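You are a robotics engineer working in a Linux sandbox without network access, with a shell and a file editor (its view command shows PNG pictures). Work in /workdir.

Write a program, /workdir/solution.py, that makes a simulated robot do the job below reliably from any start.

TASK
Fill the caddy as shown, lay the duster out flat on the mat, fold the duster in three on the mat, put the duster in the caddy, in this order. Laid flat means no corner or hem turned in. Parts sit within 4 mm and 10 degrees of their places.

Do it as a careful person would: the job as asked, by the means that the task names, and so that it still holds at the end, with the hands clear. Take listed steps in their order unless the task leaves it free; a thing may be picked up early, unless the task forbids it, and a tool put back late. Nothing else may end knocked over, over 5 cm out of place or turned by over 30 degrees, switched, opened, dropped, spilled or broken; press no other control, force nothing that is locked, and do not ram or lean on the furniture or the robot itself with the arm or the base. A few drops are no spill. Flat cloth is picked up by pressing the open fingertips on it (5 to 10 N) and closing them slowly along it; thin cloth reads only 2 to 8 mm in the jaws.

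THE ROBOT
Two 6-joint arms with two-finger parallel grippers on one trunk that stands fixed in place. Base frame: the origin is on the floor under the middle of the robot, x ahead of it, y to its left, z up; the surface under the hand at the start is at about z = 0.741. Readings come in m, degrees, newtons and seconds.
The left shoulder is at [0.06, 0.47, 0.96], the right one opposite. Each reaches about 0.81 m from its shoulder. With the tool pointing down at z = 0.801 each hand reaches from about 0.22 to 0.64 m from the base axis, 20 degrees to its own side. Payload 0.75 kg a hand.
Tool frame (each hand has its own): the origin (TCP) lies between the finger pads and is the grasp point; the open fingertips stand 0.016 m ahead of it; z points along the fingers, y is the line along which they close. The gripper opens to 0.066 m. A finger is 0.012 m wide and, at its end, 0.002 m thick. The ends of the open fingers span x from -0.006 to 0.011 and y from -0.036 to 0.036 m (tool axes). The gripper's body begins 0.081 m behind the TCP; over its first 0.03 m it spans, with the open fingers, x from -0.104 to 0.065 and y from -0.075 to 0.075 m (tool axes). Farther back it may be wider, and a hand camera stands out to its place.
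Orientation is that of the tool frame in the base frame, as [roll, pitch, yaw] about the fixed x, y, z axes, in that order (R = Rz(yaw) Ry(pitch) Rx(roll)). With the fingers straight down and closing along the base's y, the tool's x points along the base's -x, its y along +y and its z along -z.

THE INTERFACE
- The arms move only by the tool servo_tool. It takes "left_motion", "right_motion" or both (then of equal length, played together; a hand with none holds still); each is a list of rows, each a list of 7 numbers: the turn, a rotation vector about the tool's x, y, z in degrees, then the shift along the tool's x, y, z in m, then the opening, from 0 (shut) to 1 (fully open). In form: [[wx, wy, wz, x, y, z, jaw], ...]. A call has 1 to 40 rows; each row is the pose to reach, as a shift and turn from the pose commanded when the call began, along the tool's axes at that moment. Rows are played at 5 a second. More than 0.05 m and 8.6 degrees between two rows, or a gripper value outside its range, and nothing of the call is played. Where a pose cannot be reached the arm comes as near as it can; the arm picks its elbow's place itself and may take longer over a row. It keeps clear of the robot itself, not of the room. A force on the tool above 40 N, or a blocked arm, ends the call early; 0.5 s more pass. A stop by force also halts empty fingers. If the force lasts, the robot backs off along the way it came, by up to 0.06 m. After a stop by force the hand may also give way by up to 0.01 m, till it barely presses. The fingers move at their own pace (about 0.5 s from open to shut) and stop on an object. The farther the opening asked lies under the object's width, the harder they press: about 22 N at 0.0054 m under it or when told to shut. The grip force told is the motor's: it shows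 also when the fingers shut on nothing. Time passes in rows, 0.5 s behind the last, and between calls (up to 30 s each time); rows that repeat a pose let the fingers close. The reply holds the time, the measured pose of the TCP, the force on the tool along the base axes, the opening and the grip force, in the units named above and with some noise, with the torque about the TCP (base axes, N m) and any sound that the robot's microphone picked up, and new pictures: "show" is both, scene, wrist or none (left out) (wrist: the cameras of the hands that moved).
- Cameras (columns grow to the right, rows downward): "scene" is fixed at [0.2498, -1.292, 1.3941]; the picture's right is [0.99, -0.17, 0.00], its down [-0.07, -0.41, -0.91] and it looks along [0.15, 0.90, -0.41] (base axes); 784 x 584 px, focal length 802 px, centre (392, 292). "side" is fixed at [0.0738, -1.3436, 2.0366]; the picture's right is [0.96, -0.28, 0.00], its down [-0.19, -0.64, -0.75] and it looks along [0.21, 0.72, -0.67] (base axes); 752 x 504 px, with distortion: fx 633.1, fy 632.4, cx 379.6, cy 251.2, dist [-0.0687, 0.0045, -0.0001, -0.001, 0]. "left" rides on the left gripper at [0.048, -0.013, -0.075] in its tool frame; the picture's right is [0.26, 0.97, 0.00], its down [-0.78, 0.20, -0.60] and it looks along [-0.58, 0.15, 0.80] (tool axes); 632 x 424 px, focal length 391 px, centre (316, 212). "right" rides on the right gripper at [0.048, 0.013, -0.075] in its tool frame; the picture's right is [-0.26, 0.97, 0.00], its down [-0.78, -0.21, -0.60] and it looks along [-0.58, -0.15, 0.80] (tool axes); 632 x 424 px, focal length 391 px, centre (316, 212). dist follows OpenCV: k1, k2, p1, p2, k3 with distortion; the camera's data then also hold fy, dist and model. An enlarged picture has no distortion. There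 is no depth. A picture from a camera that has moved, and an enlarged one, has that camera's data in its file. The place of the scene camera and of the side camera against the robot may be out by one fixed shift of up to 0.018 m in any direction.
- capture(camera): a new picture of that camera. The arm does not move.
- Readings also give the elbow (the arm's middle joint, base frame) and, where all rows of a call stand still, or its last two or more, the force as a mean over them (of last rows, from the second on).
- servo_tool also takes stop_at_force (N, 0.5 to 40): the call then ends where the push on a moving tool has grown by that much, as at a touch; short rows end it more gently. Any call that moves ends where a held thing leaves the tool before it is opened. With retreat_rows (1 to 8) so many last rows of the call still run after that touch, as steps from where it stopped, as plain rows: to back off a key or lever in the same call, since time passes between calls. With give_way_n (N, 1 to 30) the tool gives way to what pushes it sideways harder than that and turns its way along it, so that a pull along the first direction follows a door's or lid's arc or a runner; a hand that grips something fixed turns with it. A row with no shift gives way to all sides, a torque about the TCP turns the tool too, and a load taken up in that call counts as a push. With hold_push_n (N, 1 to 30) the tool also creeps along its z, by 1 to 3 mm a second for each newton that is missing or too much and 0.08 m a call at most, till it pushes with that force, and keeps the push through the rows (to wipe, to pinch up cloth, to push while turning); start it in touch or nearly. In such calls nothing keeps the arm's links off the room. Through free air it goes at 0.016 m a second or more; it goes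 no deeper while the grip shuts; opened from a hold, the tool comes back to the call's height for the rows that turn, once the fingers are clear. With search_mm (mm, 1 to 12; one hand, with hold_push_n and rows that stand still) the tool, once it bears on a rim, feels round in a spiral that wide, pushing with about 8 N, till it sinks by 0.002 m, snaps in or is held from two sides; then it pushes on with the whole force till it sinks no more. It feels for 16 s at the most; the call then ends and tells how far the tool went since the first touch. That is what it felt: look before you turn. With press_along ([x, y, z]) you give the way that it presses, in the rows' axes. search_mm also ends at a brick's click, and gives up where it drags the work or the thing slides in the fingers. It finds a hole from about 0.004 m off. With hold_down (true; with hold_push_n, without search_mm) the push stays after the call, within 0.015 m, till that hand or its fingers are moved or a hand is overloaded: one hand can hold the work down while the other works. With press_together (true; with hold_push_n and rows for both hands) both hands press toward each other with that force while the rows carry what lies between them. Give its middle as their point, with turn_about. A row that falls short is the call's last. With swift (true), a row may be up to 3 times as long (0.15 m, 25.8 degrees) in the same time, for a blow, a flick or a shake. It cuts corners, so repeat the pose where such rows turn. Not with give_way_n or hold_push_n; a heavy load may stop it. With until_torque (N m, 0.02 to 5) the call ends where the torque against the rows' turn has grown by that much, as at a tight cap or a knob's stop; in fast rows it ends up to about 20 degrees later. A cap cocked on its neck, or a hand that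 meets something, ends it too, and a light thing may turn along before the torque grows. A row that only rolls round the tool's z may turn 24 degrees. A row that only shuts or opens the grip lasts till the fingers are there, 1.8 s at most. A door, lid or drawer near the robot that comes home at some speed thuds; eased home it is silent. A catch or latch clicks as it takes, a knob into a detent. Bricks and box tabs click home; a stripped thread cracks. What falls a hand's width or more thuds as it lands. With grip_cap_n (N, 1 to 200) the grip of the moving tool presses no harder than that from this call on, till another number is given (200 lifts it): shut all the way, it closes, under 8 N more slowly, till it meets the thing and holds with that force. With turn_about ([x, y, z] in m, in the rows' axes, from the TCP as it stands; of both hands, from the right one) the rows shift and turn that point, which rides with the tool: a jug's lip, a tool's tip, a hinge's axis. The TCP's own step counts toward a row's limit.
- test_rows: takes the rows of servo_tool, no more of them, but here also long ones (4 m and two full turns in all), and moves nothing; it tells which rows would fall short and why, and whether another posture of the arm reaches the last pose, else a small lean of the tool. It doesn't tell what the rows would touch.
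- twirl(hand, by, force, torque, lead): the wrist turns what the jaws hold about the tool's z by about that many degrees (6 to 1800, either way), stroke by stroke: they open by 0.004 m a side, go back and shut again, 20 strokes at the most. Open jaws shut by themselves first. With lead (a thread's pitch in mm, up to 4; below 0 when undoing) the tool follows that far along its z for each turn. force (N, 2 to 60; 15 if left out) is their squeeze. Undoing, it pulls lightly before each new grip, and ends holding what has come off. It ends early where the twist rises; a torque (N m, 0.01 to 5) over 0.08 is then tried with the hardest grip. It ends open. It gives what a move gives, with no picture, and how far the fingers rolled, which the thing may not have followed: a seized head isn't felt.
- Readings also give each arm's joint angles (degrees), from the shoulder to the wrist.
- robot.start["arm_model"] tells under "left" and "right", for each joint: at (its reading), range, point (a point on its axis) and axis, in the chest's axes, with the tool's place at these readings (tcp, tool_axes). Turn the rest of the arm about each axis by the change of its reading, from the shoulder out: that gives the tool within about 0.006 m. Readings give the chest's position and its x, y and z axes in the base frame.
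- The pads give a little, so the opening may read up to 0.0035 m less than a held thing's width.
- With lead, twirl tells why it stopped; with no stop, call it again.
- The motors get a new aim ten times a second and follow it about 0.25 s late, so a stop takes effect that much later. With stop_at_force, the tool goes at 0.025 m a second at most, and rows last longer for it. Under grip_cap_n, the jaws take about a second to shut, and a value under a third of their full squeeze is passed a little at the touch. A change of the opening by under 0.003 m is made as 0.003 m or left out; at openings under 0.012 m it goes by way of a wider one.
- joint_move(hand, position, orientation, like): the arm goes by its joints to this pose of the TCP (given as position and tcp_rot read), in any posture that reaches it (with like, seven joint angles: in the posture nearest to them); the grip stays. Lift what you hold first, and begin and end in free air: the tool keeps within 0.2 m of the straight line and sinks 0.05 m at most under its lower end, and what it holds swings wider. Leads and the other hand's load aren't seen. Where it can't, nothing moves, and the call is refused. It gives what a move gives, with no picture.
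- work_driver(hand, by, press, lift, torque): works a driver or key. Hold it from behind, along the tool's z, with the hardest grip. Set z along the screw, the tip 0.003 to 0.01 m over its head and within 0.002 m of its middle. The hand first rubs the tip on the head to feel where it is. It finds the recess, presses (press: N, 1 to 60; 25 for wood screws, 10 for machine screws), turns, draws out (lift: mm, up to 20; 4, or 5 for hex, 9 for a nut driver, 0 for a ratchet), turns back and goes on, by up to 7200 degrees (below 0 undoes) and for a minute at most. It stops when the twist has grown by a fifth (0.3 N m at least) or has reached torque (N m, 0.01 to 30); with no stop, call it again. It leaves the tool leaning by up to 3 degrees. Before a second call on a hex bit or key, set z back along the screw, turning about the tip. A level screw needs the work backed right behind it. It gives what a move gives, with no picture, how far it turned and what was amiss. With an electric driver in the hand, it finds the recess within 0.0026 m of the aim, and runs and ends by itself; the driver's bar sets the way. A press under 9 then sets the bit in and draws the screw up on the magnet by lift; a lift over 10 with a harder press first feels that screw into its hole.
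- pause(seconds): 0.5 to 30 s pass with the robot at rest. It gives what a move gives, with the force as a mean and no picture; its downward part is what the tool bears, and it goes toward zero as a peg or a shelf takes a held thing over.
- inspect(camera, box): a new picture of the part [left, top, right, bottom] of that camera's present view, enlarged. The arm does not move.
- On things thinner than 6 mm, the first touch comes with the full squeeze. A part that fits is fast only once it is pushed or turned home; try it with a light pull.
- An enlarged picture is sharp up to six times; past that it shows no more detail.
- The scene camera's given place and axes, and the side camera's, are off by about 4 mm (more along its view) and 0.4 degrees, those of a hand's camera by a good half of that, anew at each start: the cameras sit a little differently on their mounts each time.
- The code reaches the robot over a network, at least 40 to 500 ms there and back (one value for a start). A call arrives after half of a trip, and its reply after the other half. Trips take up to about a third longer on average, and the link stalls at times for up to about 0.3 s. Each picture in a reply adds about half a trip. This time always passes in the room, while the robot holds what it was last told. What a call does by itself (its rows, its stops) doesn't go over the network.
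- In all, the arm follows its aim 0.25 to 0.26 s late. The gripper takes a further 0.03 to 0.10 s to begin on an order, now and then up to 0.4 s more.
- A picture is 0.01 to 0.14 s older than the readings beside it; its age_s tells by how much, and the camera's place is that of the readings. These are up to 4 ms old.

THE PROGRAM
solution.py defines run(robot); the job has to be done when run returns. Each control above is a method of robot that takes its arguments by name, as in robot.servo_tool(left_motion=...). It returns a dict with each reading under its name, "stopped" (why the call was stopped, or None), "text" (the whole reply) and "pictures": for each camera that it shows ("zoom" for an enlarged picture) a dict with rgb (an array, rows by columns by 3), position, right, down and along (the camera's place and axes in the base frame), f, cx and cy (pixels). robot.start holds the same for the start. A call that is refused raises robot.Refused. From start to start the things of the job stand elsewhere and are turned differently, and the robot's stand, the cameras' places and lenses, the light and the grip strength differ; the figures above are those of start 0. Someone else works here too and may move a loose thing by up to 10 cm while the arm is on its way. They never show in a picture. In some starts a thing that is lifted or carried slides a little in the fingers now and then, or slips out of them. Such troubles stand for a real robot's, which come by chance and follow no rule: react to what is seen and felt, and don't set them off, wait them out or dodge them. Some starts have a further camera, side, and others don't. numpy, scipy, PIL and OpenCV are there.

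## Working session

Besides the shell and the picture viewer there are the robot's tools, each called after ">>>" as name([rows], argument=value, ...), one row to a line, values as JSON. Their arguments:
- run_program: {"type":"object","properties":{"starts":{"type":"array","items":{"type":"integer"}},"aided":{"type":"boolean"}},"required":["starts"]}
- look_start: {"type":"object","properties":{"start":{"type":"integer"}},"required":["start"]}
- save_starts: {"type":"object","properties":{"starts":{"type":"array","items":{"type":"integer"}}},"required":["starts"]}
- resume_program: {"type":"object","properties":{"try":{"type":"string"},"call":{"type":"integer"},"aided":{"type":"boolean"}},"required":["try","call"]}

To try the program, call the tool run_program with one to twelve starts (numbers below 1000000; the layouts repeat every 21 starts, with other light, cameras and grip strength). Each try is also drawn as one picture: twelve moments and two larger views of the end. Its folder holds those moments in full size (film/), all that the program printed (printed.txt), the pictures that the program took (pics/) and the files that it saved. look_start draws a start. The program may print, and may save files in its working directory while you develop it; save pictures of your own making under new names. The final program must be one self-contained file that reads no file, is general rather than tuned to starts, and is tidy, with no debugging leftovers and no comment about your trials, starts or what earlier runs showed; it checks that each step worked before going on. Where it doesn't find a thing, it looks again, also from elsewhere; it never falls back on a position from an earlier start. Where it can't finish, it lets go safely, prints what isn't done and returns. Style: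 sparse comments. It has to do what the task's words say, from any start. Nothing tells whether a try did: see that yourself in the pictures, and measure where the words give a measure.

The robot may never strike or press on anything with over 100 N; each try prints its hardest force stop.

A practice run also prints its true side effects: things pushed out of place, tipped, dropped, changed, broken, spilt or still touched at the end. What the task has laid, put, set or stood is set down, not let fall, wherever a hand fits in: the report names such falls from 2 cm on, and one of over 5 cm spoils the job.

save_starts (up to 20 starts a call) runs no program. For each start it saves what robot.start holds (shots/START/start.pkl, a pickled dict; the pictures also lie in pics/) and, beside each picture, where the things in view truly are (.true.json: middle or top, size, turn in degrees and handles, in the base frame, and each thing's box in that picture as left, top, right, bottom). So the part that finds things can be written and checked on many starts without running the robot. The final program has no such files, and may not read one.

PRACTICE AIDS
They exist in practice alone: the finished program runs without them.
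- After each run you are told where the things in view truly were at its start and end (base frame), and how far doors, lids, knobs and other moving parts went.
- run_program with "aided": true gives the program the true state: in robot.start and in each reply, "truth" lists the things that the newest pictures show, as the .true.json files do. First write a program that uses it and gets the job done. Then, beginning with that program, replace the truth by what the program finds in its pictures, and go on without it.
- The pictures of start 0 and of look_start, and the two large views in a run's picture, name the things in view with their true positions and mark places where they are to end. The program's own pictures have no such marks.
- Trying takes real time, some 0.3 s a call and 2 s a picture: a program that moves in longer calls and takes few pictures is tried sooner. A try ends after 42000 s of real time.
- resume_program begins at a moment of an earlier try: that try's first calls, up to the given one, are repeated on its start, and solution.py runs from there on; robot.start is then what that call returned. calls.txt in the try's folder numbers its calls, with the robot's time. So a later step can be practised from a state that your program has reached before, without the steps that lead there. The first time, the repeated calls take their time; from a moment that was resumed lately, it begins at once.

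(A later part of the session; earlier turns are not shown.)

View /tmp/m0.png

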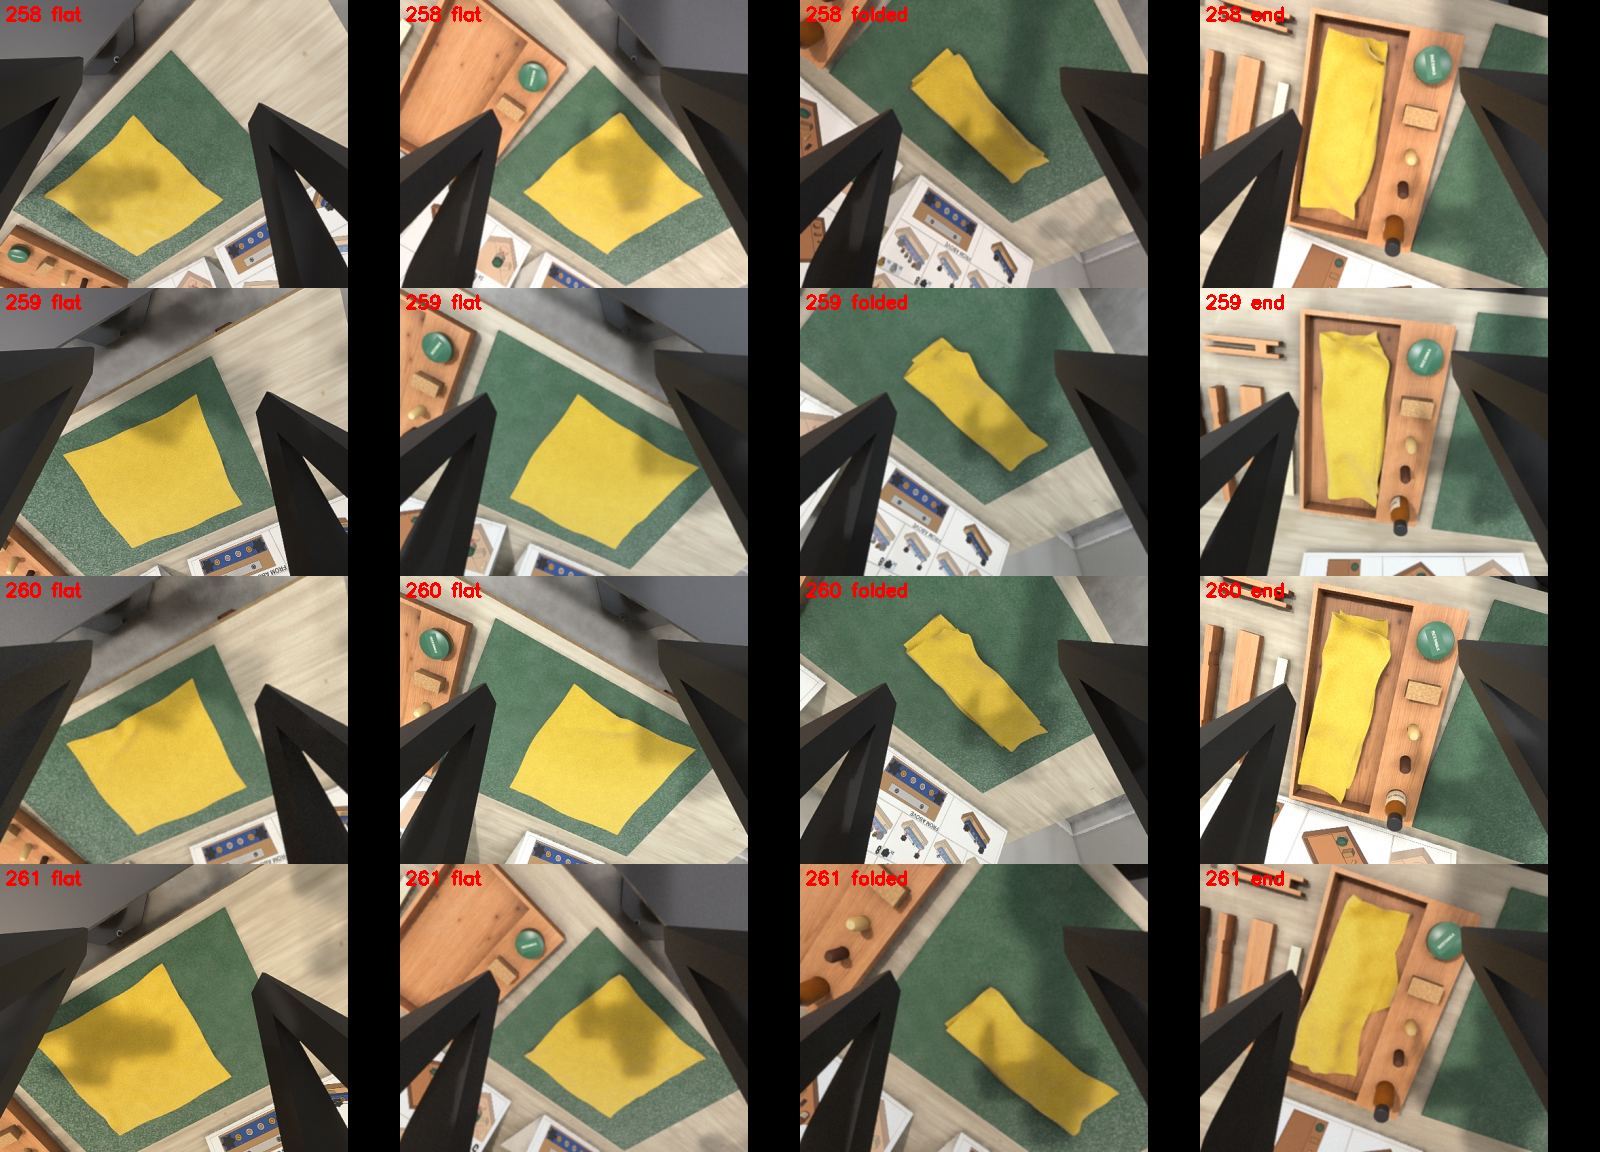

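View /tmp/m4.png

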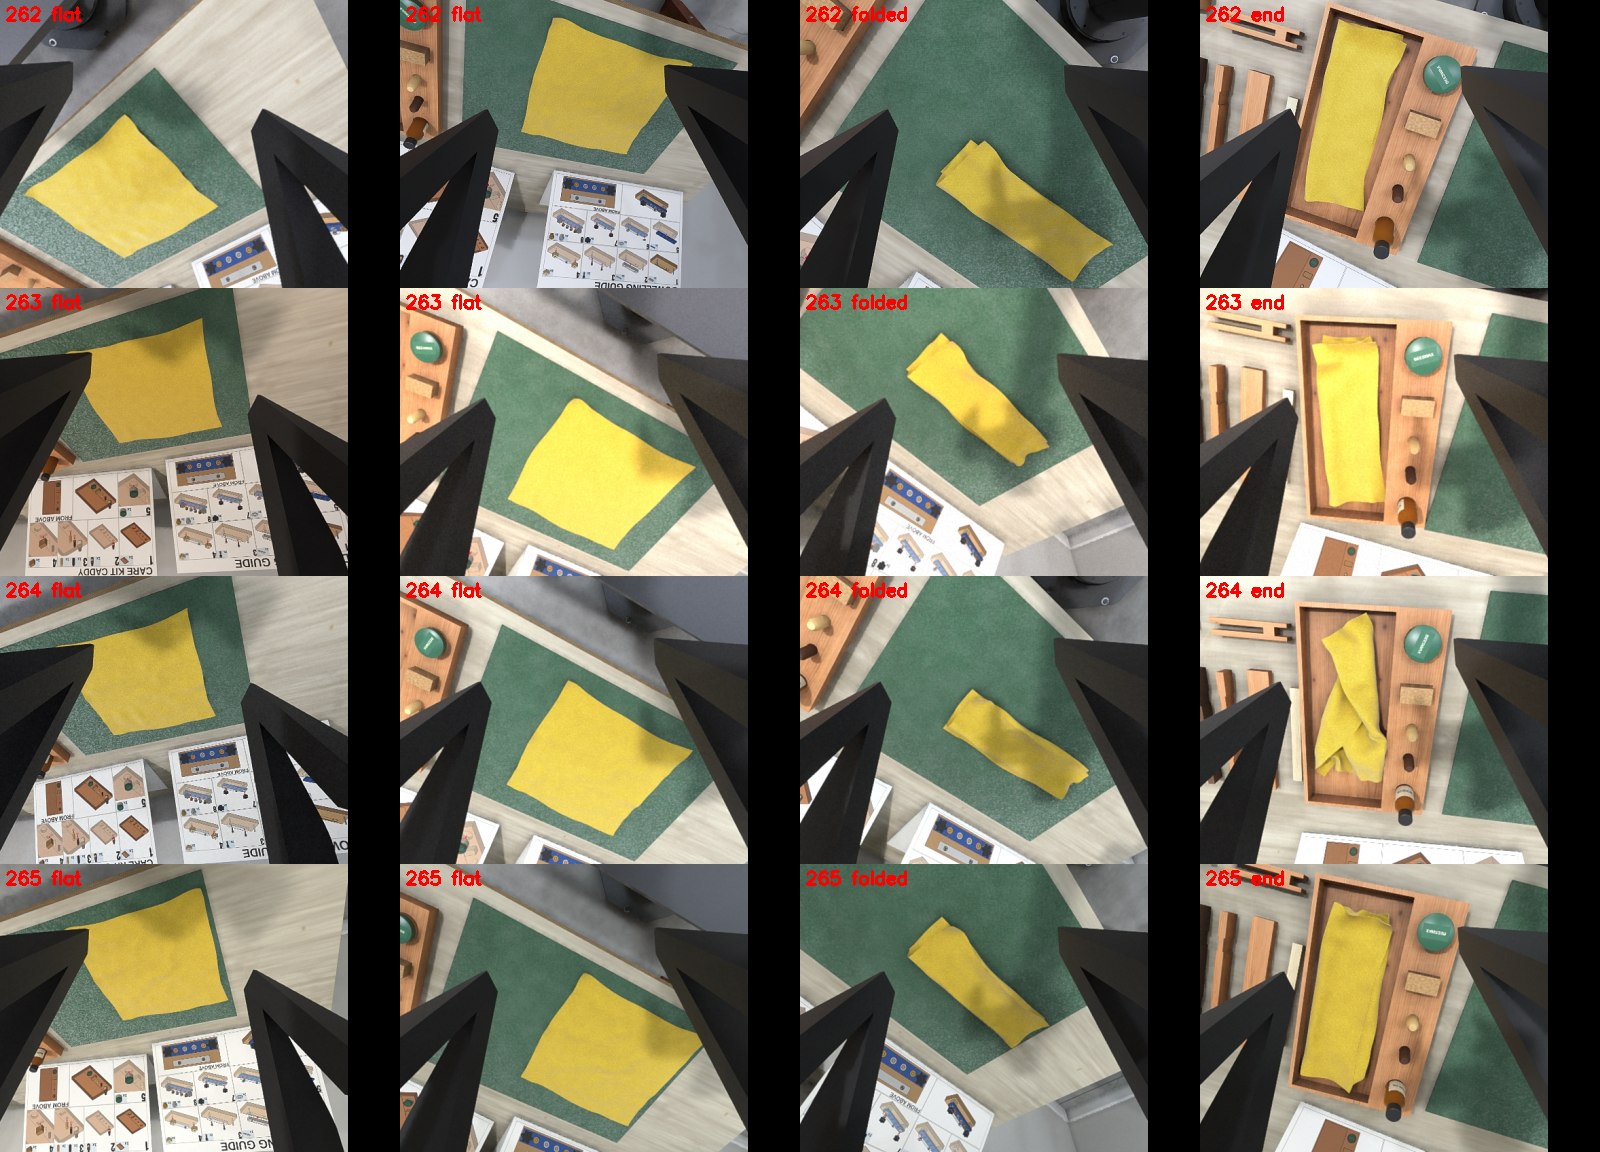

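View /tmp/m8.png

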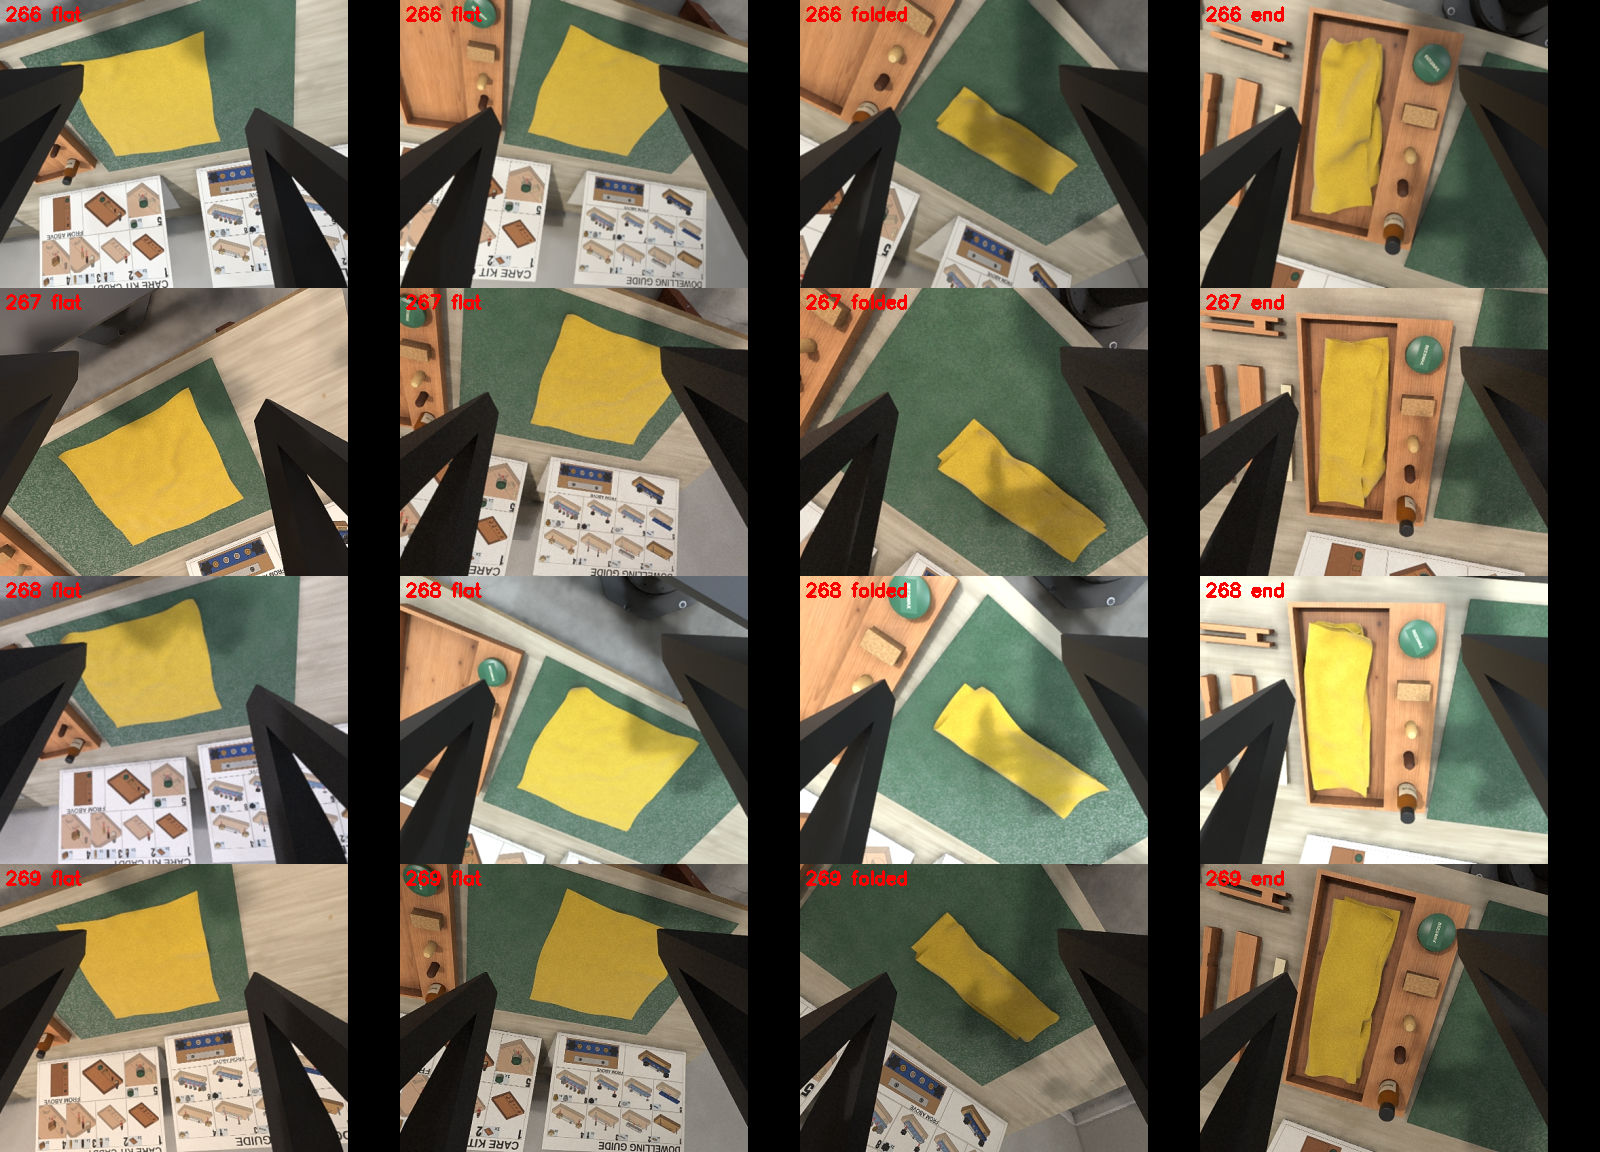

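```bash
cd /workdir; ls; ls runs | tail -20; wc -l src/*.py; cat build.sh
```

```text
build.sh
data
dbg.py
exp
final.py
final_032.py
final_039.py
final_041a.py
final_042.py
final_046.py
mkdbg.sh
pics
runs
shots
solution.py
src
src_bak_018
src_bak_019
src_bak_022
src_bak_031
src_bak_032
src_bak_039
src_bak_040
src_bak_042
src_bak_cfold
start0
v
044_start144
044_start186
044_start228
044_start249
045_start144
045_start186
045_start228
045_start249
046_start258
046_start259
046_start260
046_start261
046_start262
046_start263
046_start264
046_start265
046_start266
046_start267
046_start268
046_start269
   413 src/a_core.py
   253 src/b_bench.py
   260 src/c_sight.py
   547 src/d_parts.py
   527 src/e_cloth.py
    21 src/f_run.py
  2021 total
cat src/a_core.py src/b_bench.py src/c_sight.py src/d_parts.py src/e_cloth.py exp/harness.py exp/parts1.py $1 > solution.py
```

```bash
cd /workdir; cat src/e_cloth.py
```

```text
SIDE = 0.28
CLOTH = MAT_TOP + 0.002
SCOOP, BITE, FULL_BITE = 0.036, 0.027, 0.032
INSET = BITE / np.sqrt(2)
TWIST = 0.004
ONE_LAYER, THREE_LAYERS = 0.0006, 0.00215
WIDE = np.array([0.18, 0.18])
Corner = namedtuple("Corner", "tip inward blunt")


class Outline:
    """The duster as it shows from above."""

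    def __init__(self, sights, centre, half, z=CLOTH + 0.002, materials=("duster", "tan")):
        step = 0.001
        points = grid(centre, half, step, z)
        share = sum(sight.view.sample(sight.share(*materials) * sight.free, points) for sight in sights)
        free = sum(sight.view.sample(sight.free, points) for sight in sights)
        mask = ndimage.binary_fill_holes(largest(tidy(share > 0.4 * np.maximum(free, 1), 5, 3)))
        self.area = mask.sum() * step ** 2
        if self.area < 0.001:
            raise Mishap("the duster is not where it was")
        contour = max(cv2.findContours(np.uint8(mask), cv2.RETR_EXTERNAL, cv2.CHAIN_APPROX_NONE)[0], key=len)[:, 0]
        rim = ndimage.gaussian_filter1d(points[contour[:, 1], contour[:, 0], :2], 1.0, axis=0, mode="wrap")
        way = np.r_[0, np.cumsum(np.linalg.norm(np.diff(rim, axis=0), axis=1))]
        self.rim = np.stack([np.interp(np.arange(0, way[-1], step), way, rim[:, k]) for k in (0, 1)], 1)
        free[[0, -1]] = free[:, [0, -1]] = 0
        self.true = values(ndimage.minimum_filter(free, 7), (self.rim - points[0, 0, :2])[:, ::-1] / step) > 0.5
        self.centre = points[mask][:, :2].mean(0)

    def corners(self, size=30):
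        """The tips of the outline, each with the way in along its middle; one that curls up shows only on a larger scale."""
        sense, corners = np.sign(cv2.contourArea(np.float32(self.rim), True)), []
        for leg, widest in ((size, 112), (size + 28, 128), (size, 128)):
            before, after = (unit(np.roll(self.rim, k, 0) - self.rim) for k in (leg, -leg))
            convex = sense * (after[:, 0] * before[:, 1] - after[:, 1] * before[:, 0]) > 0
            angle = np.where(convex, np.degrees(np.arccos(np.clip((before * after).sum(1), -1, 1))), 180)
            tips = (angle == ndimage.minimum_filter1d(angle, 41, mode="wrap")) & (angle < widest)
            for i in np.flatnonzero(tips & ndimage.minimum_filter1d(self.true, 21, mode="wrap")):
                if all(norm(self.rim[i] - corner.tip) > 0.035 for corner in corners):
                    corners.append(Corner(self.rim[i], unit(before[i] + after[i]), widest > 112))
        return corners

    def corners_toward(self, way):
        """The corners that point that way, the farthest and sharpest first."""
        corners = [corner for corner in self.corners() if corner.inward @ unit(way) < -0.3]
        return sorted(corners, key=lambda corner: 0.03 * corner.blunt - corner.tip @ unit(way))

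    def corner_like(self, corner):
        """The corner that was seen from afar, or the outline's end there."""
        found = [other for other in self.corners(20) if norm(other.tip - corner.tip) < 0.03 and other.inward @ corner.inward > 0.6]
        if not found and corner.blunt:
            found = [corner._replace(tip=tip) for tip in self.rim[self.true & (np.linalg.norm(self.rim - corner.tip, axis=1) < 0.022)]]
        if not found:
            raise Mishap("the duster's corner is not where it was")
        other = min(found, key=lambda other: other.tip @ corner.inward)
        return other._replace(inward=unit(corner.inward + other.inward))

    def hem(self, way):
        """The near (-1) or far (1) tips on the left and on the right, if they can be the ends of one hem."""
        pairs = product(self.corners_toward([way, 1])[:2], self.corners_toward([way, -1])[:2])
        return next(((left, right) for left, right in pairs if left.tip[1] > right.tip[1] + 0.15 and norm(left.tip - right.tip) < SIDE + 0.03), None)

    def flaw(self, hem):
        """How far the outline between these corners is from a whole, straight hem."""
        i, j = (np.linalg.norm(self.rim - corner.tip, axis=1).argmin() for corner in hem)
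        arc, chord = 0.001 * min(abs(i - j), len(self.rim) - abs(i - j)), norm(self.rim[i] - self.rim[j])
        return abs(chord - SIDE) + arc - chord + 0.01 * sum(corner.blunt for corner in hem)

    def box(self):
        """Middle, length, width and the way along the smallest rectangle round it."""
        centre, size, angle = cv2.minAreaRect(np.float32(self.rim))
        return np.array(centre), max(size), min(size), heading(angle + 90 * (size[1] > size[0]))

    def end(self, middle, along):
        """Where the outline begins on this line."""
        ahead, aside = ((self.rim - middle) @ planar(bearing(along))).T
        return middle + along * ahead[np.abs(aside) < 0.012].min(initial=0)

    def lack(self):
        """How far the outline stays from the corners of its box."""
        middle, length, width, along = self.box()
        corners = slab((length / 2, width / 2), 0)[:, :2] @ planar(bearing(along)).T
        return max(np.linalg.norm(self.rim - middle - corner, axis=1).min() for corner in corners)

    def is_flat(self, share, slack):
        return self.area > share * SIDE ** 2 and self.lack() < slack

    def is_strip(self):
        _, length, width, _ = self.box()
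        return length > SIDE - 0.02 and 0.085 < width < 0.118 and self.area < 0.39 * SIDE ** 2 and self.lack() < 0.035


def with_tips_at(tip, R, jaw=None):
    return tip + 0.0053 * abs(R[2, 0]) * UP - R @ TIP, R, jaw


def tips_of(arm):
    p, R = arm.aim
    return p + R @ TIP - 0.0053 * abs(R[2, 0]) * UP


def posture(R):
    """The tool's facing, and its lean as a vector."""
    tilt = np.cross(-UP, R[:, 2])
    lean = np.arcsin(min(1, norm(tilt)))
    return bearing(-(turn(-unit(tilt) * lean) @ R)[:2, 0]), np.degrees(lean) * unit(R[:2, 2])


def leaning(facing, lean):
    return tool(facing, norm(lean), bearing(lean))


def level_tool(arm, spots, facing):
    """The tool with both fingertips level, leaning no more than it must to reach the spots."""
    lean = arm.lean_for([at(spot, z) for spot in spots for z in (CLOTH, CLOTH + 0.04)], facing)
    if lean is None:
        raise Mishap(f"the duster is out of the {arm.name} hand's reach")
    return tool(facing, lean)


def best_facing(arm, spot, wanted):
    """The facing next to the wanted one, either way round, with which the hand gets at the spot."""
    radial = arm.facing(spot)
    wanted = radial + wrap(wanted - radial, 180)
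    options = []
    for facing in np.linspace(wanted, radial, 7):
        lean = arm.lean_for([at(spot, CLOTH), at(spot, CLOTH + 0.04)], facing)
        if lean is not None:
            options.append((lean + 0.3 * abs(facing - wanted), facing))
    return min(options, default=(0, radial))[1]


class Duster:
    """Spreads the duster on the mat, folds it and lays it in the caddy."""

    def __init__(self, rig, kit):
        self.rig, self.kit, self.mat = rig, kit, kit.mat
        self.stage, self.insets, self.outward = "loose", {}, {}
        self.spreads = self.slides = self.nudges = self.tucks = self.setbacks = self.balks = self.last_hem = 0
        self.edge = self.mat[0] - MAT_HALF[0]
        self.near = max(min(self.edge + 0.032, 0.375), self.edge + 0.02)
        self.middle = np.array([self.near + SIDE / 2, max(0.0, self.mat[1] - 0.065)])
        self.patch = self.mat[:2] + [0.08, 0.3], np.array([0.16, 0.15])

    def see(self, centre, half):
        """The outline about this place, each hand within reach looking at its side of it."""
        arms = [arm for arm in self.rig.arms if centre[1] * arm.side > -0.18]
        shift = np.array([0, half[1] / 3 * (len(arms) - 1)])
        sights = gaze(self.rig, {arm: (centre + arm.side * shift, half - shift) for arm in arms})
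        outline = Outline(sights, centre, (0.32, 0.32))  #D
        say('see', round(outline.area / SIDE ** 2, 3), outline.true.mean().round(2), np.array(outline.box()[1:3]), round(outline.lack() * 1e3), round(wrap(bearing(outline.box()[3]), 90)), [outline.hem(w) and round(outline.flaw(outline.hem(w)) * 1e3) for w in (-1, 1)], [c[0].round(3) for c in outline.corners()]); duster()  #D
        return Outline(sights, centre, (0.32, 0.32))

    def find(self):
        """The outline, looked for where it is expected, then all over the bench, and again if it runs out of view."""
        for centre, half in [self.patch] + [(self.mat[:2] + [0, y], WIDE) for y in (0, 0.35, -0.33)]:
            with suppress(Mishap):
                outline = self.see(centre, half)
                for _ in range(2):
                    if outline.true.mean() < 0.8 or (outline.true.mean() < 0.97 and outline.centre[1] < self.middle[1] + 0.17):
                        outline = self.see(outline.centre, WIDE)
                return outline
        raise Failed("the duster was not found")

    def press(self, poses, force):
        """Bring the fingertips down on the cloth; returns the pushes that give this force."""
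        rig = self.rig
        rig.play({arm: arm.path((p + 0.035 * UP, R, jaw), (p + 0.015 * UP,), speed=0.1) for arm, (p, R, jaw) in poses.items()})
        rig.settle(*poses, within=0.002, tries=2)
        push = dict.fromkeys(poses, force)
        for _ in range(3):
            rig.play({arm: arm.path((pose[0],), speed=0.05) for arm, pose in poses.items()}, push=push)
            lack = {arm: force + 4 - arm.force[2] for arm in poses}
            if max(map(abs, lack.values())) < 3:
                break
            push = {arm: push[arm] + np.clip(lack[arm], -8, 8) for arm in poses}
        return push

    def pinch(self, poses, force=10, sweep=np.zeros(3)):
        """Press, shut and lift a little; returns the hands that came up empty."""
        rig, push = self.rig, self.press(poses, force)
        paths = {}
        for arm in poses:
            (p, R), jaws = arm.aim, np.linspace(arm.jaw, 0.24, int(arm.jaw / (0.08 if sweep.any() else 0.16)))[1:]
            drift = OPENING / 2 * (sweep - abs(R[2, 1]) * UP)
            paths[arm] = [(p + (arm.jaw - max(jaw, 0.1)) * drift, R, jaw) for jaw in np.r_[jaws, 0, 0]]
        rig.play(paths, push=push)
        for _ in range(2):
            if rig.stopped or not all(arm.squeeze > 2 and arm.gap < 0.014 for arm in poses):
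                rig.play({arm: [arm.aim + (0.0,)] for arm in poses}, push=push)
        for _ in range(2):
            if rig.play({arm: arm.path((at(arm.aim[0], pose[0][2] + 0.012), None, 0.0), speed=0.03) for arm, pose in poses.items()}, touch=True):
                break
        say('pinch', [(arm.gap, arm.squeeze) for arm in poses])  #D
        return [arm for arm in poses if arm.gap < ONE_LAYER]

    def stand_back(self, *busy):
        for arm in self.rig.arms:
            if arm not in busy and norm(arm.aim[0] - park(arm)[0]) > 0.02:
                self.rig.move(arm, (at(arm.aim[0], max(arm.aim[0][2], 0.9)),), park(arm))

    def wipe(self, arm, spot, stroke, z, force, facing):
        """Press the fingertips on the cloth and slide it along."""
        R = level_tool(arm, [spot, spot + stroke], facing)
        p, _, _ = with_tips_at(at(spot, z), R)
        go(self.rig, arm, (at(p, 0.88), R, 0.0))
        push = self.press({arm: (p, R, 0.0)}, force)
        self.rig.play({arm: arm.path((p + at(stroke, 0),), speed=0.04)}, push=push)
        show(arm, 'wiped')  #D
        self.lift([arm], 0.08)

    def nudge(self, outline, arm, corner):
        """Slide the duster by its far side till the near corner lies well on the mat."""
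        outer = outline.rim[(outline.rim @ [0.6, 0.8 * arm.side]).argmax()]
        spot = outer + 0.05 * unit(outline.centre - outer)
        stroke = np.clip(1.3 * (self.edge + 0.035 - corner.tip[0]), 0.03, 0.085) * heading(8 * arm.side)
        say('nudge', spot, stroke)  #D
        self.wipe(arm, spot, stroke, CLOTH - 0.001, 5, arm.facing(spot))

    def slide(self, outline):
        """Draw the duster toward its place by its leading side; returns False if no hand can."""
        middle, _, _, along = outline.box()
        shift, swing = self.middle - middle, wrap(-bearing(along), 90)
        # It trails like a cart, so a hold to one side of its way turns it as well.
        aside = np.clip(swing / (1 - np.exp(-norm(shift) / 0.24)), -35, 35)
        lead = heading(bearing(shift) - aside)
        spot = outline.end(middle, -lead) - 0.024 * lead
        stroke = self.middle + planar(swing) @ (spot - middle) - spot
        reach = lambda arm, share: norm(spot + share * stroke - arm.shoulder[:2])
        ways = [(share, -reach(arm, 0), arm) for arm, share in product(self.rig.arms, np.linspace(0.3, 1, 15))
                if max(reach(arm, 0), reach(arm, share)) < 0.65]
        if not ways or not within(spot, self.mat, MAT_HALF - 0.008):
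            return False
        share, _, arm = max(ways, key=lambda way: way[:2])
        say('slide', arm.name, spot, stroke, share, round(swing), round(aside))  #D
        self.wipe(arm, spot, share * stroke, CLOTH - 0.001, 5, arm.facing(spot + share * stroke * (reach(arm, share) > reach(arm, 0))))
        self.patch = middle + share * shift, np.array([0.16, 0.165])
        return True

    def take_corners(self, corners, first=BITE):
        """Each hand looks at its corner from close by and scoops it up along the diagonal."""
        rig, corners = self.rig, dict(corners)
        self.insets, self.outward = {}, {arm: -corner.inward for arm, corner in corners.items()}

        def scoop(arm, bite):
            tip, inward, _ = corners[arm]
            spot = tip + (bite - SCOOP / 2) * inward
            R = level_tool(arm, [spot], best_facing(arm, spot, bearing(inward) + 90))
            return with_tips_at(at(spot, max(self.kit.floor(spot), MAT_TOP) + 0.001), R, SCOOP / OPENING)

        self.stand_back(*corners)
        for bite in (first, FULL_BITE, FULL_BITE, FULL_BITE):
            poses = {arm: scoop(arm, bite) for arm in corners}
            rig.play({arm: arm.path((p + R @ [0.035, 0, -0.085] + 0.02 * norm(R[:2, 2]) * UP, R, 1.0), rest=1) for arm, (p, R, _) in poses.items()})
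            for arm, corner in corners.items():
                corners[arm] = Outline([Sight(rig.look(arm.name))], corner.tip, (0.09, 0.09)).corner_like(corner)
                say('corner', corner.tip, round(bearing(corner.inward)), corner.blunt, ((corners[arm].tip - corner.tip) * 1e3).round(), round(bearing(corners[arm].inward)), corners[arm].blunt)  #D
            # Each miss draws the corner outward; off the mat, the outer finger finds no ground.
            if self.insets and any(corner.tip[0] < self.edge - 0.005 for corner in corners.values()):
                break
            empty = self.pinch({arm: scoop(arm, bite) for arm in corners})
            self.insets.update(dict.fromkeys(corners, bite / np.sqrt(2)))
            # A miss may curl the corner up.
            corners = {arm: corners[arm]._replace(blunt=True) for arm in empty}
            if not corners:
                return
            self.lift(empty, 0.02)
        raise Mishap("the duster's corner could not be picked up")
< truncated lines 270-274 >
..., axis=0), axis=1) for way in ways.values()], 0)
        marks = np.r_[0, np.cumsum(np.maximum(np.ceil(legs / step), 1))]
        rows = np.arange(1, marks[-1] + 1)
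        paths = {}
        for arm, way in ways.items():
            tips = np.stack([np.interp(rows, marks, way[:, k]) for k in range(3)], 1)
            facing, lean = posture(arm.aim[1])
            faces = facing + wrap((facings or {}).get(arm, facing) - facing) * rows / rows[-1]
            leans = np.outer(1 - rows / rows[-1], lean)
            outward = np.array([heading(arm.facing(tip)) for tip in tips])
            extra = np.array([self.extra_lean(arm, *row) for row in zip(tips, faces, leans, outward)])
            extra = (extra - 4.0 * np.abs(rows[:, None] - rows)).max(1)
            paths[arm] = [with_tips_at(tip, leaning(*row), arm.jaw) for tip, *row in zip(tips, faces, leans + extra[:, None] * outward)]
        self.rig.play(paths)
        say('carried', [(arm.gap, arm.force.round(0)) for arm in ways])  #D
        if self.rig.stopped or min(arm.gap for arm in ways) < 0.0005:
            raise Mishap("the duster slipped")

    @staticmethod
    def extra_lean(arm, tip, facing, lean, outward):
        for extra in range(80):
            total = lean + extra * outward
            R = leaning(facing, total)
            if arm.stretch(tip - R @ TIP, R) <= EASY_REACH + (FULL_REACH - EASY_REACH) * min(norm(total) / 38, 1) ** 2:
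                return extra
        raise Mishap(f"the {arm.name} hand cannot take the duster that far")

    def lift(self, arms, rise):
        self.rig.play({arm: arm.path((arm.aim[0] + rise * UP - 0.04 * at(arm.aim[1][:2, 2], 0),), speed=0.12) for arm in arms})

    def put(self, slides, z=CLOTH, width=0.025, force=5, skim=0.025):
        """Set the pinches down, wipe them out as the fingers open, and skim on to lay the tips flat."""
        spots = {arm: with_tips_at(at(tips_of(arm), z), arm.aim[1])[0] for arm in slides}
        push = dict.fromkeys(slides, force)
        self.rig.play({arm: arm.path((spot,), speed=0.06) for arm, spot in spots.items()}, push=push)
        self.rig.play({arm: [(spots[arm] + k / 6 * at(slide, 0), arm.aim[1], min(k / 3, 1) * width / OPENING) for k in range(1, 7)]
                       for arm, slide in slides.items()}, push=push)
        if skim:
            self.rig.play({arm: arm.path((spots[arm] + at(slide + skim * unit(slide), 0),), speed=0.05) for arm, slide in slides.items()}, touch=True)
        self.lift(slides, 0.06)

    def fetch(self, corner):
        """Draw the duster over to where both hands reach its near corners."""
        arm = self.rig.left
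        self.take_corners({arm: corner})
        start, goal = tips_of(arm), at([0.41, self.middle[1] - 0.08], CLOTH + 0.012)
        self.carry({arm: [at([start[0] + 0.015, start[1] + 0.35 * (goal[1] - start[1])], goal[2]), goal]}, {arm: -55}, step=0.03)
        self.put({arm: 0.025 * heading(-125)})

    def trail(self, arm):
        """Let the duster hang from one hand, and lay it out across the mat."""
        tail, end = at(self.middle + [0.09, -0.03 * arm.side], 1.1), at(self.middle + [-0.12, 0.13 * arm.side], CLOTH + 0.012)
        self.carry({arm: [at(tips_of(arm), 1.0), tail, at(0.2 * tail + 0.8 * end, 0.82), end]}, {arm: 45 * arm.side}, step=0.025)
        self.put({arm: 0.025 * unit([-1, arm.side])})

    def shake_out(self, outline):
        """Take whichever corner is best in reach, and trail the duster by it."""
        ways = [(norm(corner.tip - arm.shoulder[:2]) + 0.1 * corner.blunt + (self.kit.floor(corner.tip) > MAT_TOP), arm, corner)
                for corner in outline.corners() for arm in self.rig.arms]
        if not ways:
            raise Mishap("no corner of the duster shows")
        _, arm, corner = sorted(ways, key=lambda way: way[0])[self.setbacks // 3 % min(len(ways), 3)]
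        say('SHAKE', arm.name)  #D
        self.take_corners({arm: corner})
        self.trail(arm)

    def hands(self, x, z, shift=0.0):
        return {arm: at([x + inset - INSET + arm.side * TWIST, self.middle[1] + shift + arm.side * (SIDE / 2 - inset - 0.002)], z)
                for arm, inset in self.insets.items()}

    def lead(self, *stops, **options):
        """Both hands, a duster's width apart, go through these pairs of x and z."""
        stops = [self.hands(*stop) for stop in stops]
        self.carry({arm: [stop[arm] for stop in stops] for arm in self.rig.arms}, **options)

    def square_on(self, way):
        """The facings for a near (-1) or far (1) hem that runs straight across."""
        facings = {arm: posture(arm.aim[1])[0] for arm in self.rig.arms}
        return {arm: facing + wrap(-45 * way * arm.side - facing, 180) for arm, facing in facings.items()}

    def spread(self, corners, way):
        """Let the duster hang from its near (-1) or far (1) corners, then lay it down toward that side."""
        say('SPREAD', way)  #D
        self.take_corners(zip(self.rig.arms, corners))
        start, end = np.mean([tips_of(arm)[0] for arm in self.rig.arms]), self.middle[0] + way * (SIDE / 2 - INSET - 0.012)
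        hang = np.clip(self.middle[0] - way * 0.21, 0.24, 0.69)
        self.lead((0.6 * start + 0.4 * hang, 0.93), (hang, CLOTH + 0.29), facings=self.square_on(way), step=0.03)
        fault(self.rig, None, 'spread')  #D
        self.lead((hang + 0.04 * way, CLOTH + 0.245), (end - 0.08 * way, CLOTH + 0.03), (end, CLOTH + 0.012), step=0.025)
        self.put({arm: 0.025 * unit([way, arm.side]) for arm in self.rig.arms})

    def fold(self, corners):
        """Pleat the duster: the far third stays, the middle one is laid out over it, the near one back over that."""
        third, start, shift = SIDE / 3, 0.275, 0.010
        crease, top = start - INSET + 2 * third + 0.004, 2 * third - INSET
        self.take_corners(zip(self.rig.arms, corners), FULL_BITE)
        self.lead((start, CLOTH + 0.015), facings=self.square_on(-1), step=0.015)
        self.lead((start + 0.35 * top, CLOTH + 0.5 * top), (crease - 0.01, CLOTH + top - 0.01, shift),
                  (crease + 0.03, CLOTH + top - 0.015, shift), step=0.02)
        self.lead((crease + third + 0.009, CLOTH + third - INSET + 0.008, shift), step=0.015)
        self.lead((crease + third - 0.03, CLOTH + third - INSET + 0.005, shift), (crease + INSET + 0.005, CLOTH + 0.02, shift), step=0.012)
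        self.put({arm: 0.025 * unit([-1, arm.side]) for arm in self.rig.arms}, z=CLOTH + 0.002, force=3)

    def take_strip(self, outline):
        """Scoop up all three layers at the folded duster's end; returns the way along it."""
        rig, arm, width = self.rig, self.rig.right, 0.052
        middle, _, _, along = outline.box()
        along = along * np.sign(along @ (middle - arm.shoulder[:2]))
        facing = bearing(along) - 90

        def scoop(end):
            spot = end + (width / 2 - 0.005) * along
            R = turn(np.radians(5) * at(heading(facing), 0)) @ level_tool(arm, [spot], facing)
            return with_tips_at(at(spot, CLOTH - 0.001 + width / 2 * abs(R[2, 1])), R, width / OPENING)

        end, self.outward = outline.end(middle, along), {arm: -along}
        # Too thin a pinch has missed the lowest layer; it is laid back and taken anew.
        for least, slack in ((THREE_LAYERS, 0.015), (ONE_LAYER, 0.03)):
            p, R, _ = scoop(end)
            go(rig, arm, (p + R @ [0.035, 0, -0.085], R, 1.0), rest=1)
            close = Outline([Sight(rig.look(arm.name))], end + 0.02 * along, (0.09, 0.09))
            duster()  #D
            say('end', end, ((close.end(middle, along) - end) * 1e3).round(1), (close.centre - middle) @ planar(90) @ along)  #D
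            if norm(close.end(middle, along) - end) > slack or abs((close.centre - middle) @ planar(90) @ along) > 0.025:
                raise Mishap("the folded duster is not where it was")
            end = close.end(middle, along)
            self.pinch({arm: scoop(end)}, 12, 0.7 * at(along, 0))
            if arm.gap > least:
                return along
            self.put({arm: -0.025 * along}, z=CLOTH + 0.002, force=3, skim=0.01)
        raise Mishap("the folded duster could not be picked up")

    def stow(self, outline):
        """Let the folded duster hang from one end, and lay it along the tray."""
        arm = self.rig.right
        self.kit.find_caddy()
        along = self.take_strip(outline)
        start, way = tips_of(arm)[:2], self.kit.caddy[3]
        over = lambda x, z: placed(np.array([x, -0.006, TRAY_FLOOR - CADDY_TOP + z]), self.kit.tray)
        self.carry({arm: [at(start + 0.015 * along, 0.80)]}, step=0.025)
        closeup(self.rig, at(start, 0.765), 'raised')  #D
        self.carry({arm: [at(start + 0.04 * along - [0.03, 0], 1.0), at(start - [0.06, 0], 1.11)]}, step=0.025)
        fault(self.rig, arm, 'hung')  #D
        self.carry({arm: [over(-0.02, 0.365), over(0.16, 0.31)]}, {arm: way - 90}, step=0.015)
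        closeup(self.rig, over(0.1, 0.15), 'above', 0.18)  #D
        self.carry({arm: [over(0.145, 0.265), over(-0.085, 0.04), over(-0.108, 0.02)]}, step=0.015)
        closeup(self.rig, over(0, 0.02), 'down', 0.18)  #D
        self.put({arm: -0.018 * heading(way)}, z=TRAY_FLOOR + 0.005, force=3, skim=0)

    def tuck(self, slack):
        """Look into the tray and draw in what hangs over its rim; returns the stage that the duster was found at."""
        arm, sights = self.rig.right, next(self.kit.caddy_views(), None)
        if not sights:
            raise Mishap("the caddy does not show")
        tray, axes = self.kit.tray[:2], planar(self.kit.caddy[3])
        try:
            outline = Outline(self.kit.hide_seated(sights), tray, (0.3, 0.25), CADDY_TOP + 0.002, ("duster",))
        except Mishap:
            return "loose"
        local = (outline.rim - tray) @ axes
        beyond = np.abs(local) - TRAY_HALF
        i, axis = np.unravel_index(beyond.argmax(), beyond.shape)
        say('tray', round(outline.area / SIDE ** 2, 3), local.min(0), local.max(0), outline.true.mean().round(2)); duster()  #D
        if not slack < beyond[i, axis] < 0.07:
            return "done" if beyond[i, axis] <= slack else "loose"
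        spot = tray + axes @ np.clip(local[i], 0.025 - TRAY_HALF, TRAY_HALF - 0.025)
        stroke = -min(beyond[i, axis] + 0.008, 0.05) * np.sign(local[i, axis]) * axes[:, axis]
        self.wipe(arm, spot, stroke, TRAY_FLOOR + 0.006, 3, best_facing(arm, spot, self.kit.caddy[3]))
        return "stowed"

    def lay_down(self):
        """Lay down what the hands still hold; a hanging duster is left to one of them."""
        holding = [arm for arm in self.rig.arms if arm.jaw == 0 and arm.gap > 0.0005]
        if holding and tips_of(holding[0])[2] > 0.82:
            for arm in holding[1:]:
                self.rig.move(arm, (None, None, 1.0), rest=2)
            self.stand_back(holding[0])
            self.trail(holding[0])
        elif holding:
            self.carry({arm: [at(tips_of(arm), self.kit.floor(tips_of(arm)) + 0.014)] for arm in holding})
            if all(self.kit.floor(tips_of(arm)) <= MAT_TOP for arm in holding):
                self.put({arm: 0.025 * self.outward[arm] for arm in holding})

    def release(self):
        for _ in range(3):
            with suppress(Mishap):
                self.lay_down()
        self.rig.play({arm: arm.path((None, None, 1.0)) for arm in self.rig.arms})
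        with suppress(Mishap):
            self.rig.play({arm: arm.path((at(arm.aim[0], max(arm.aim[0][2], 0.86)),)) for arm in self.rig.arms})

    def step(self):
        """Do what the duster's looks call for, so that a spoilt step is done again."""
        if self.stage == "stowed":
            self.tucks += 1
            self.stage = self.tuck(0.003 + 0.002 * self.tucks)
            return
        outline = self.find()
        middle, _, _, along = outline.box()
        hems, leads = {way: hem for way in (-1, 1) if (hem := outline.hem(way))}, outline.corners_toward([-0.7, -1])
        self.patch = outline.centre, WIDE
        if self.stage == "folded" and outline.is_strip():
            self.stow(outline)
            self.stage, self.tucks = "stowed", 0
            return
        self.stage, share, near = "loose", outline.area / SIDE ** 2, hems.get(-1, ())
        stuck = self.balks > 3 or (self.setbacks % 3 == 2 and share < 0.6)
        short = [(arm, corner) for arm, corner in zip(self.rig.arms, near) if corner.tip[0] < self.edge + 0.004]
        if short and self.nudges < 2 and (share > 0.9 or self.setbacks):
            self.nudges += 1
            return self.nudge(outline, *min(short, key=lambda pair: pair[1].tip[0]))
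        self.nudges, ease = 0, max(self.spreads - 1, 0)
        in_place = norm(middle - self.middle) < 0.035 and all(within(point, self.mat, MAT_HALF) for point in outline.rim[::5])
        ahead, aside = outline.centre - self.middle
        astray = not in_place and outline.is_flat(0.92, 0.03) or ahead > 0.07 and aside < 0.17
        if in_place and near and abs(wrap(bearing(along), 90)) < 8 + 1.5 * ease and outline.is_flat(0.948 - 0.007 * ease, 0.0185 + 0.003 * ease):
            dump((self.rig, self.kit, self), 'flat')  #D
            # From here on, a corner that the fingers have curled is no reason to spread it again.
            self.stage, self.spreads = "flat", 4
            self.fold(near)
            self.stage, self.patch = "folded", (np.array([0.49, self.middle[1]]), np.array([0.08, 0.165]))
            dump((self.rig, self.kit, self), 'folded')  #D
        elif astray and self.slides < 6 and self.slide(outline):
            self.slides += 1
        elif aside > 0.17 and leads and not stuck:
            self.fetch(leads[0])
            self.patch = self.middle + [0.01, 0.05], np.array([0.17, 0.19])
        elif hems and not stuck:
            # What is turned in along one hem falls out when the duster hangs from the other.
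            cost = lambda way: outline.flaw(hems[way]) + 0.012 * (1 + 3 * self.balks) * (way == self.last_hem) if self.last_hem else way
            self.last_hem = min(hems, key=cost)
            self.spread(hems[self.last_hem], self.last_hem)
            self.patch = self.middle, np.array([0.16, 0.165])
            self.spreads = min(self.spreads + (share > 0.9), 4) or 1
            self.setbacks += share < 0.6
        else:
            self.shake_out(outline)
            self.patch = self.middle, WIDE
            self.setbacks += 1

    def finish(self):
        for _ in range(30):
            try:
                if self.balks:
                    self.release()
                self.step()
                self.balks = 0
            except Mishap as mishap:
                print(mishap)
                say('MISHAP', mishap)  #D
                self.balks, self.setbacks = self.balks + 1, self.setbacks + 1
            if self.stage == "done":
                return
        raise Failed("the duster could not be brought further")
```

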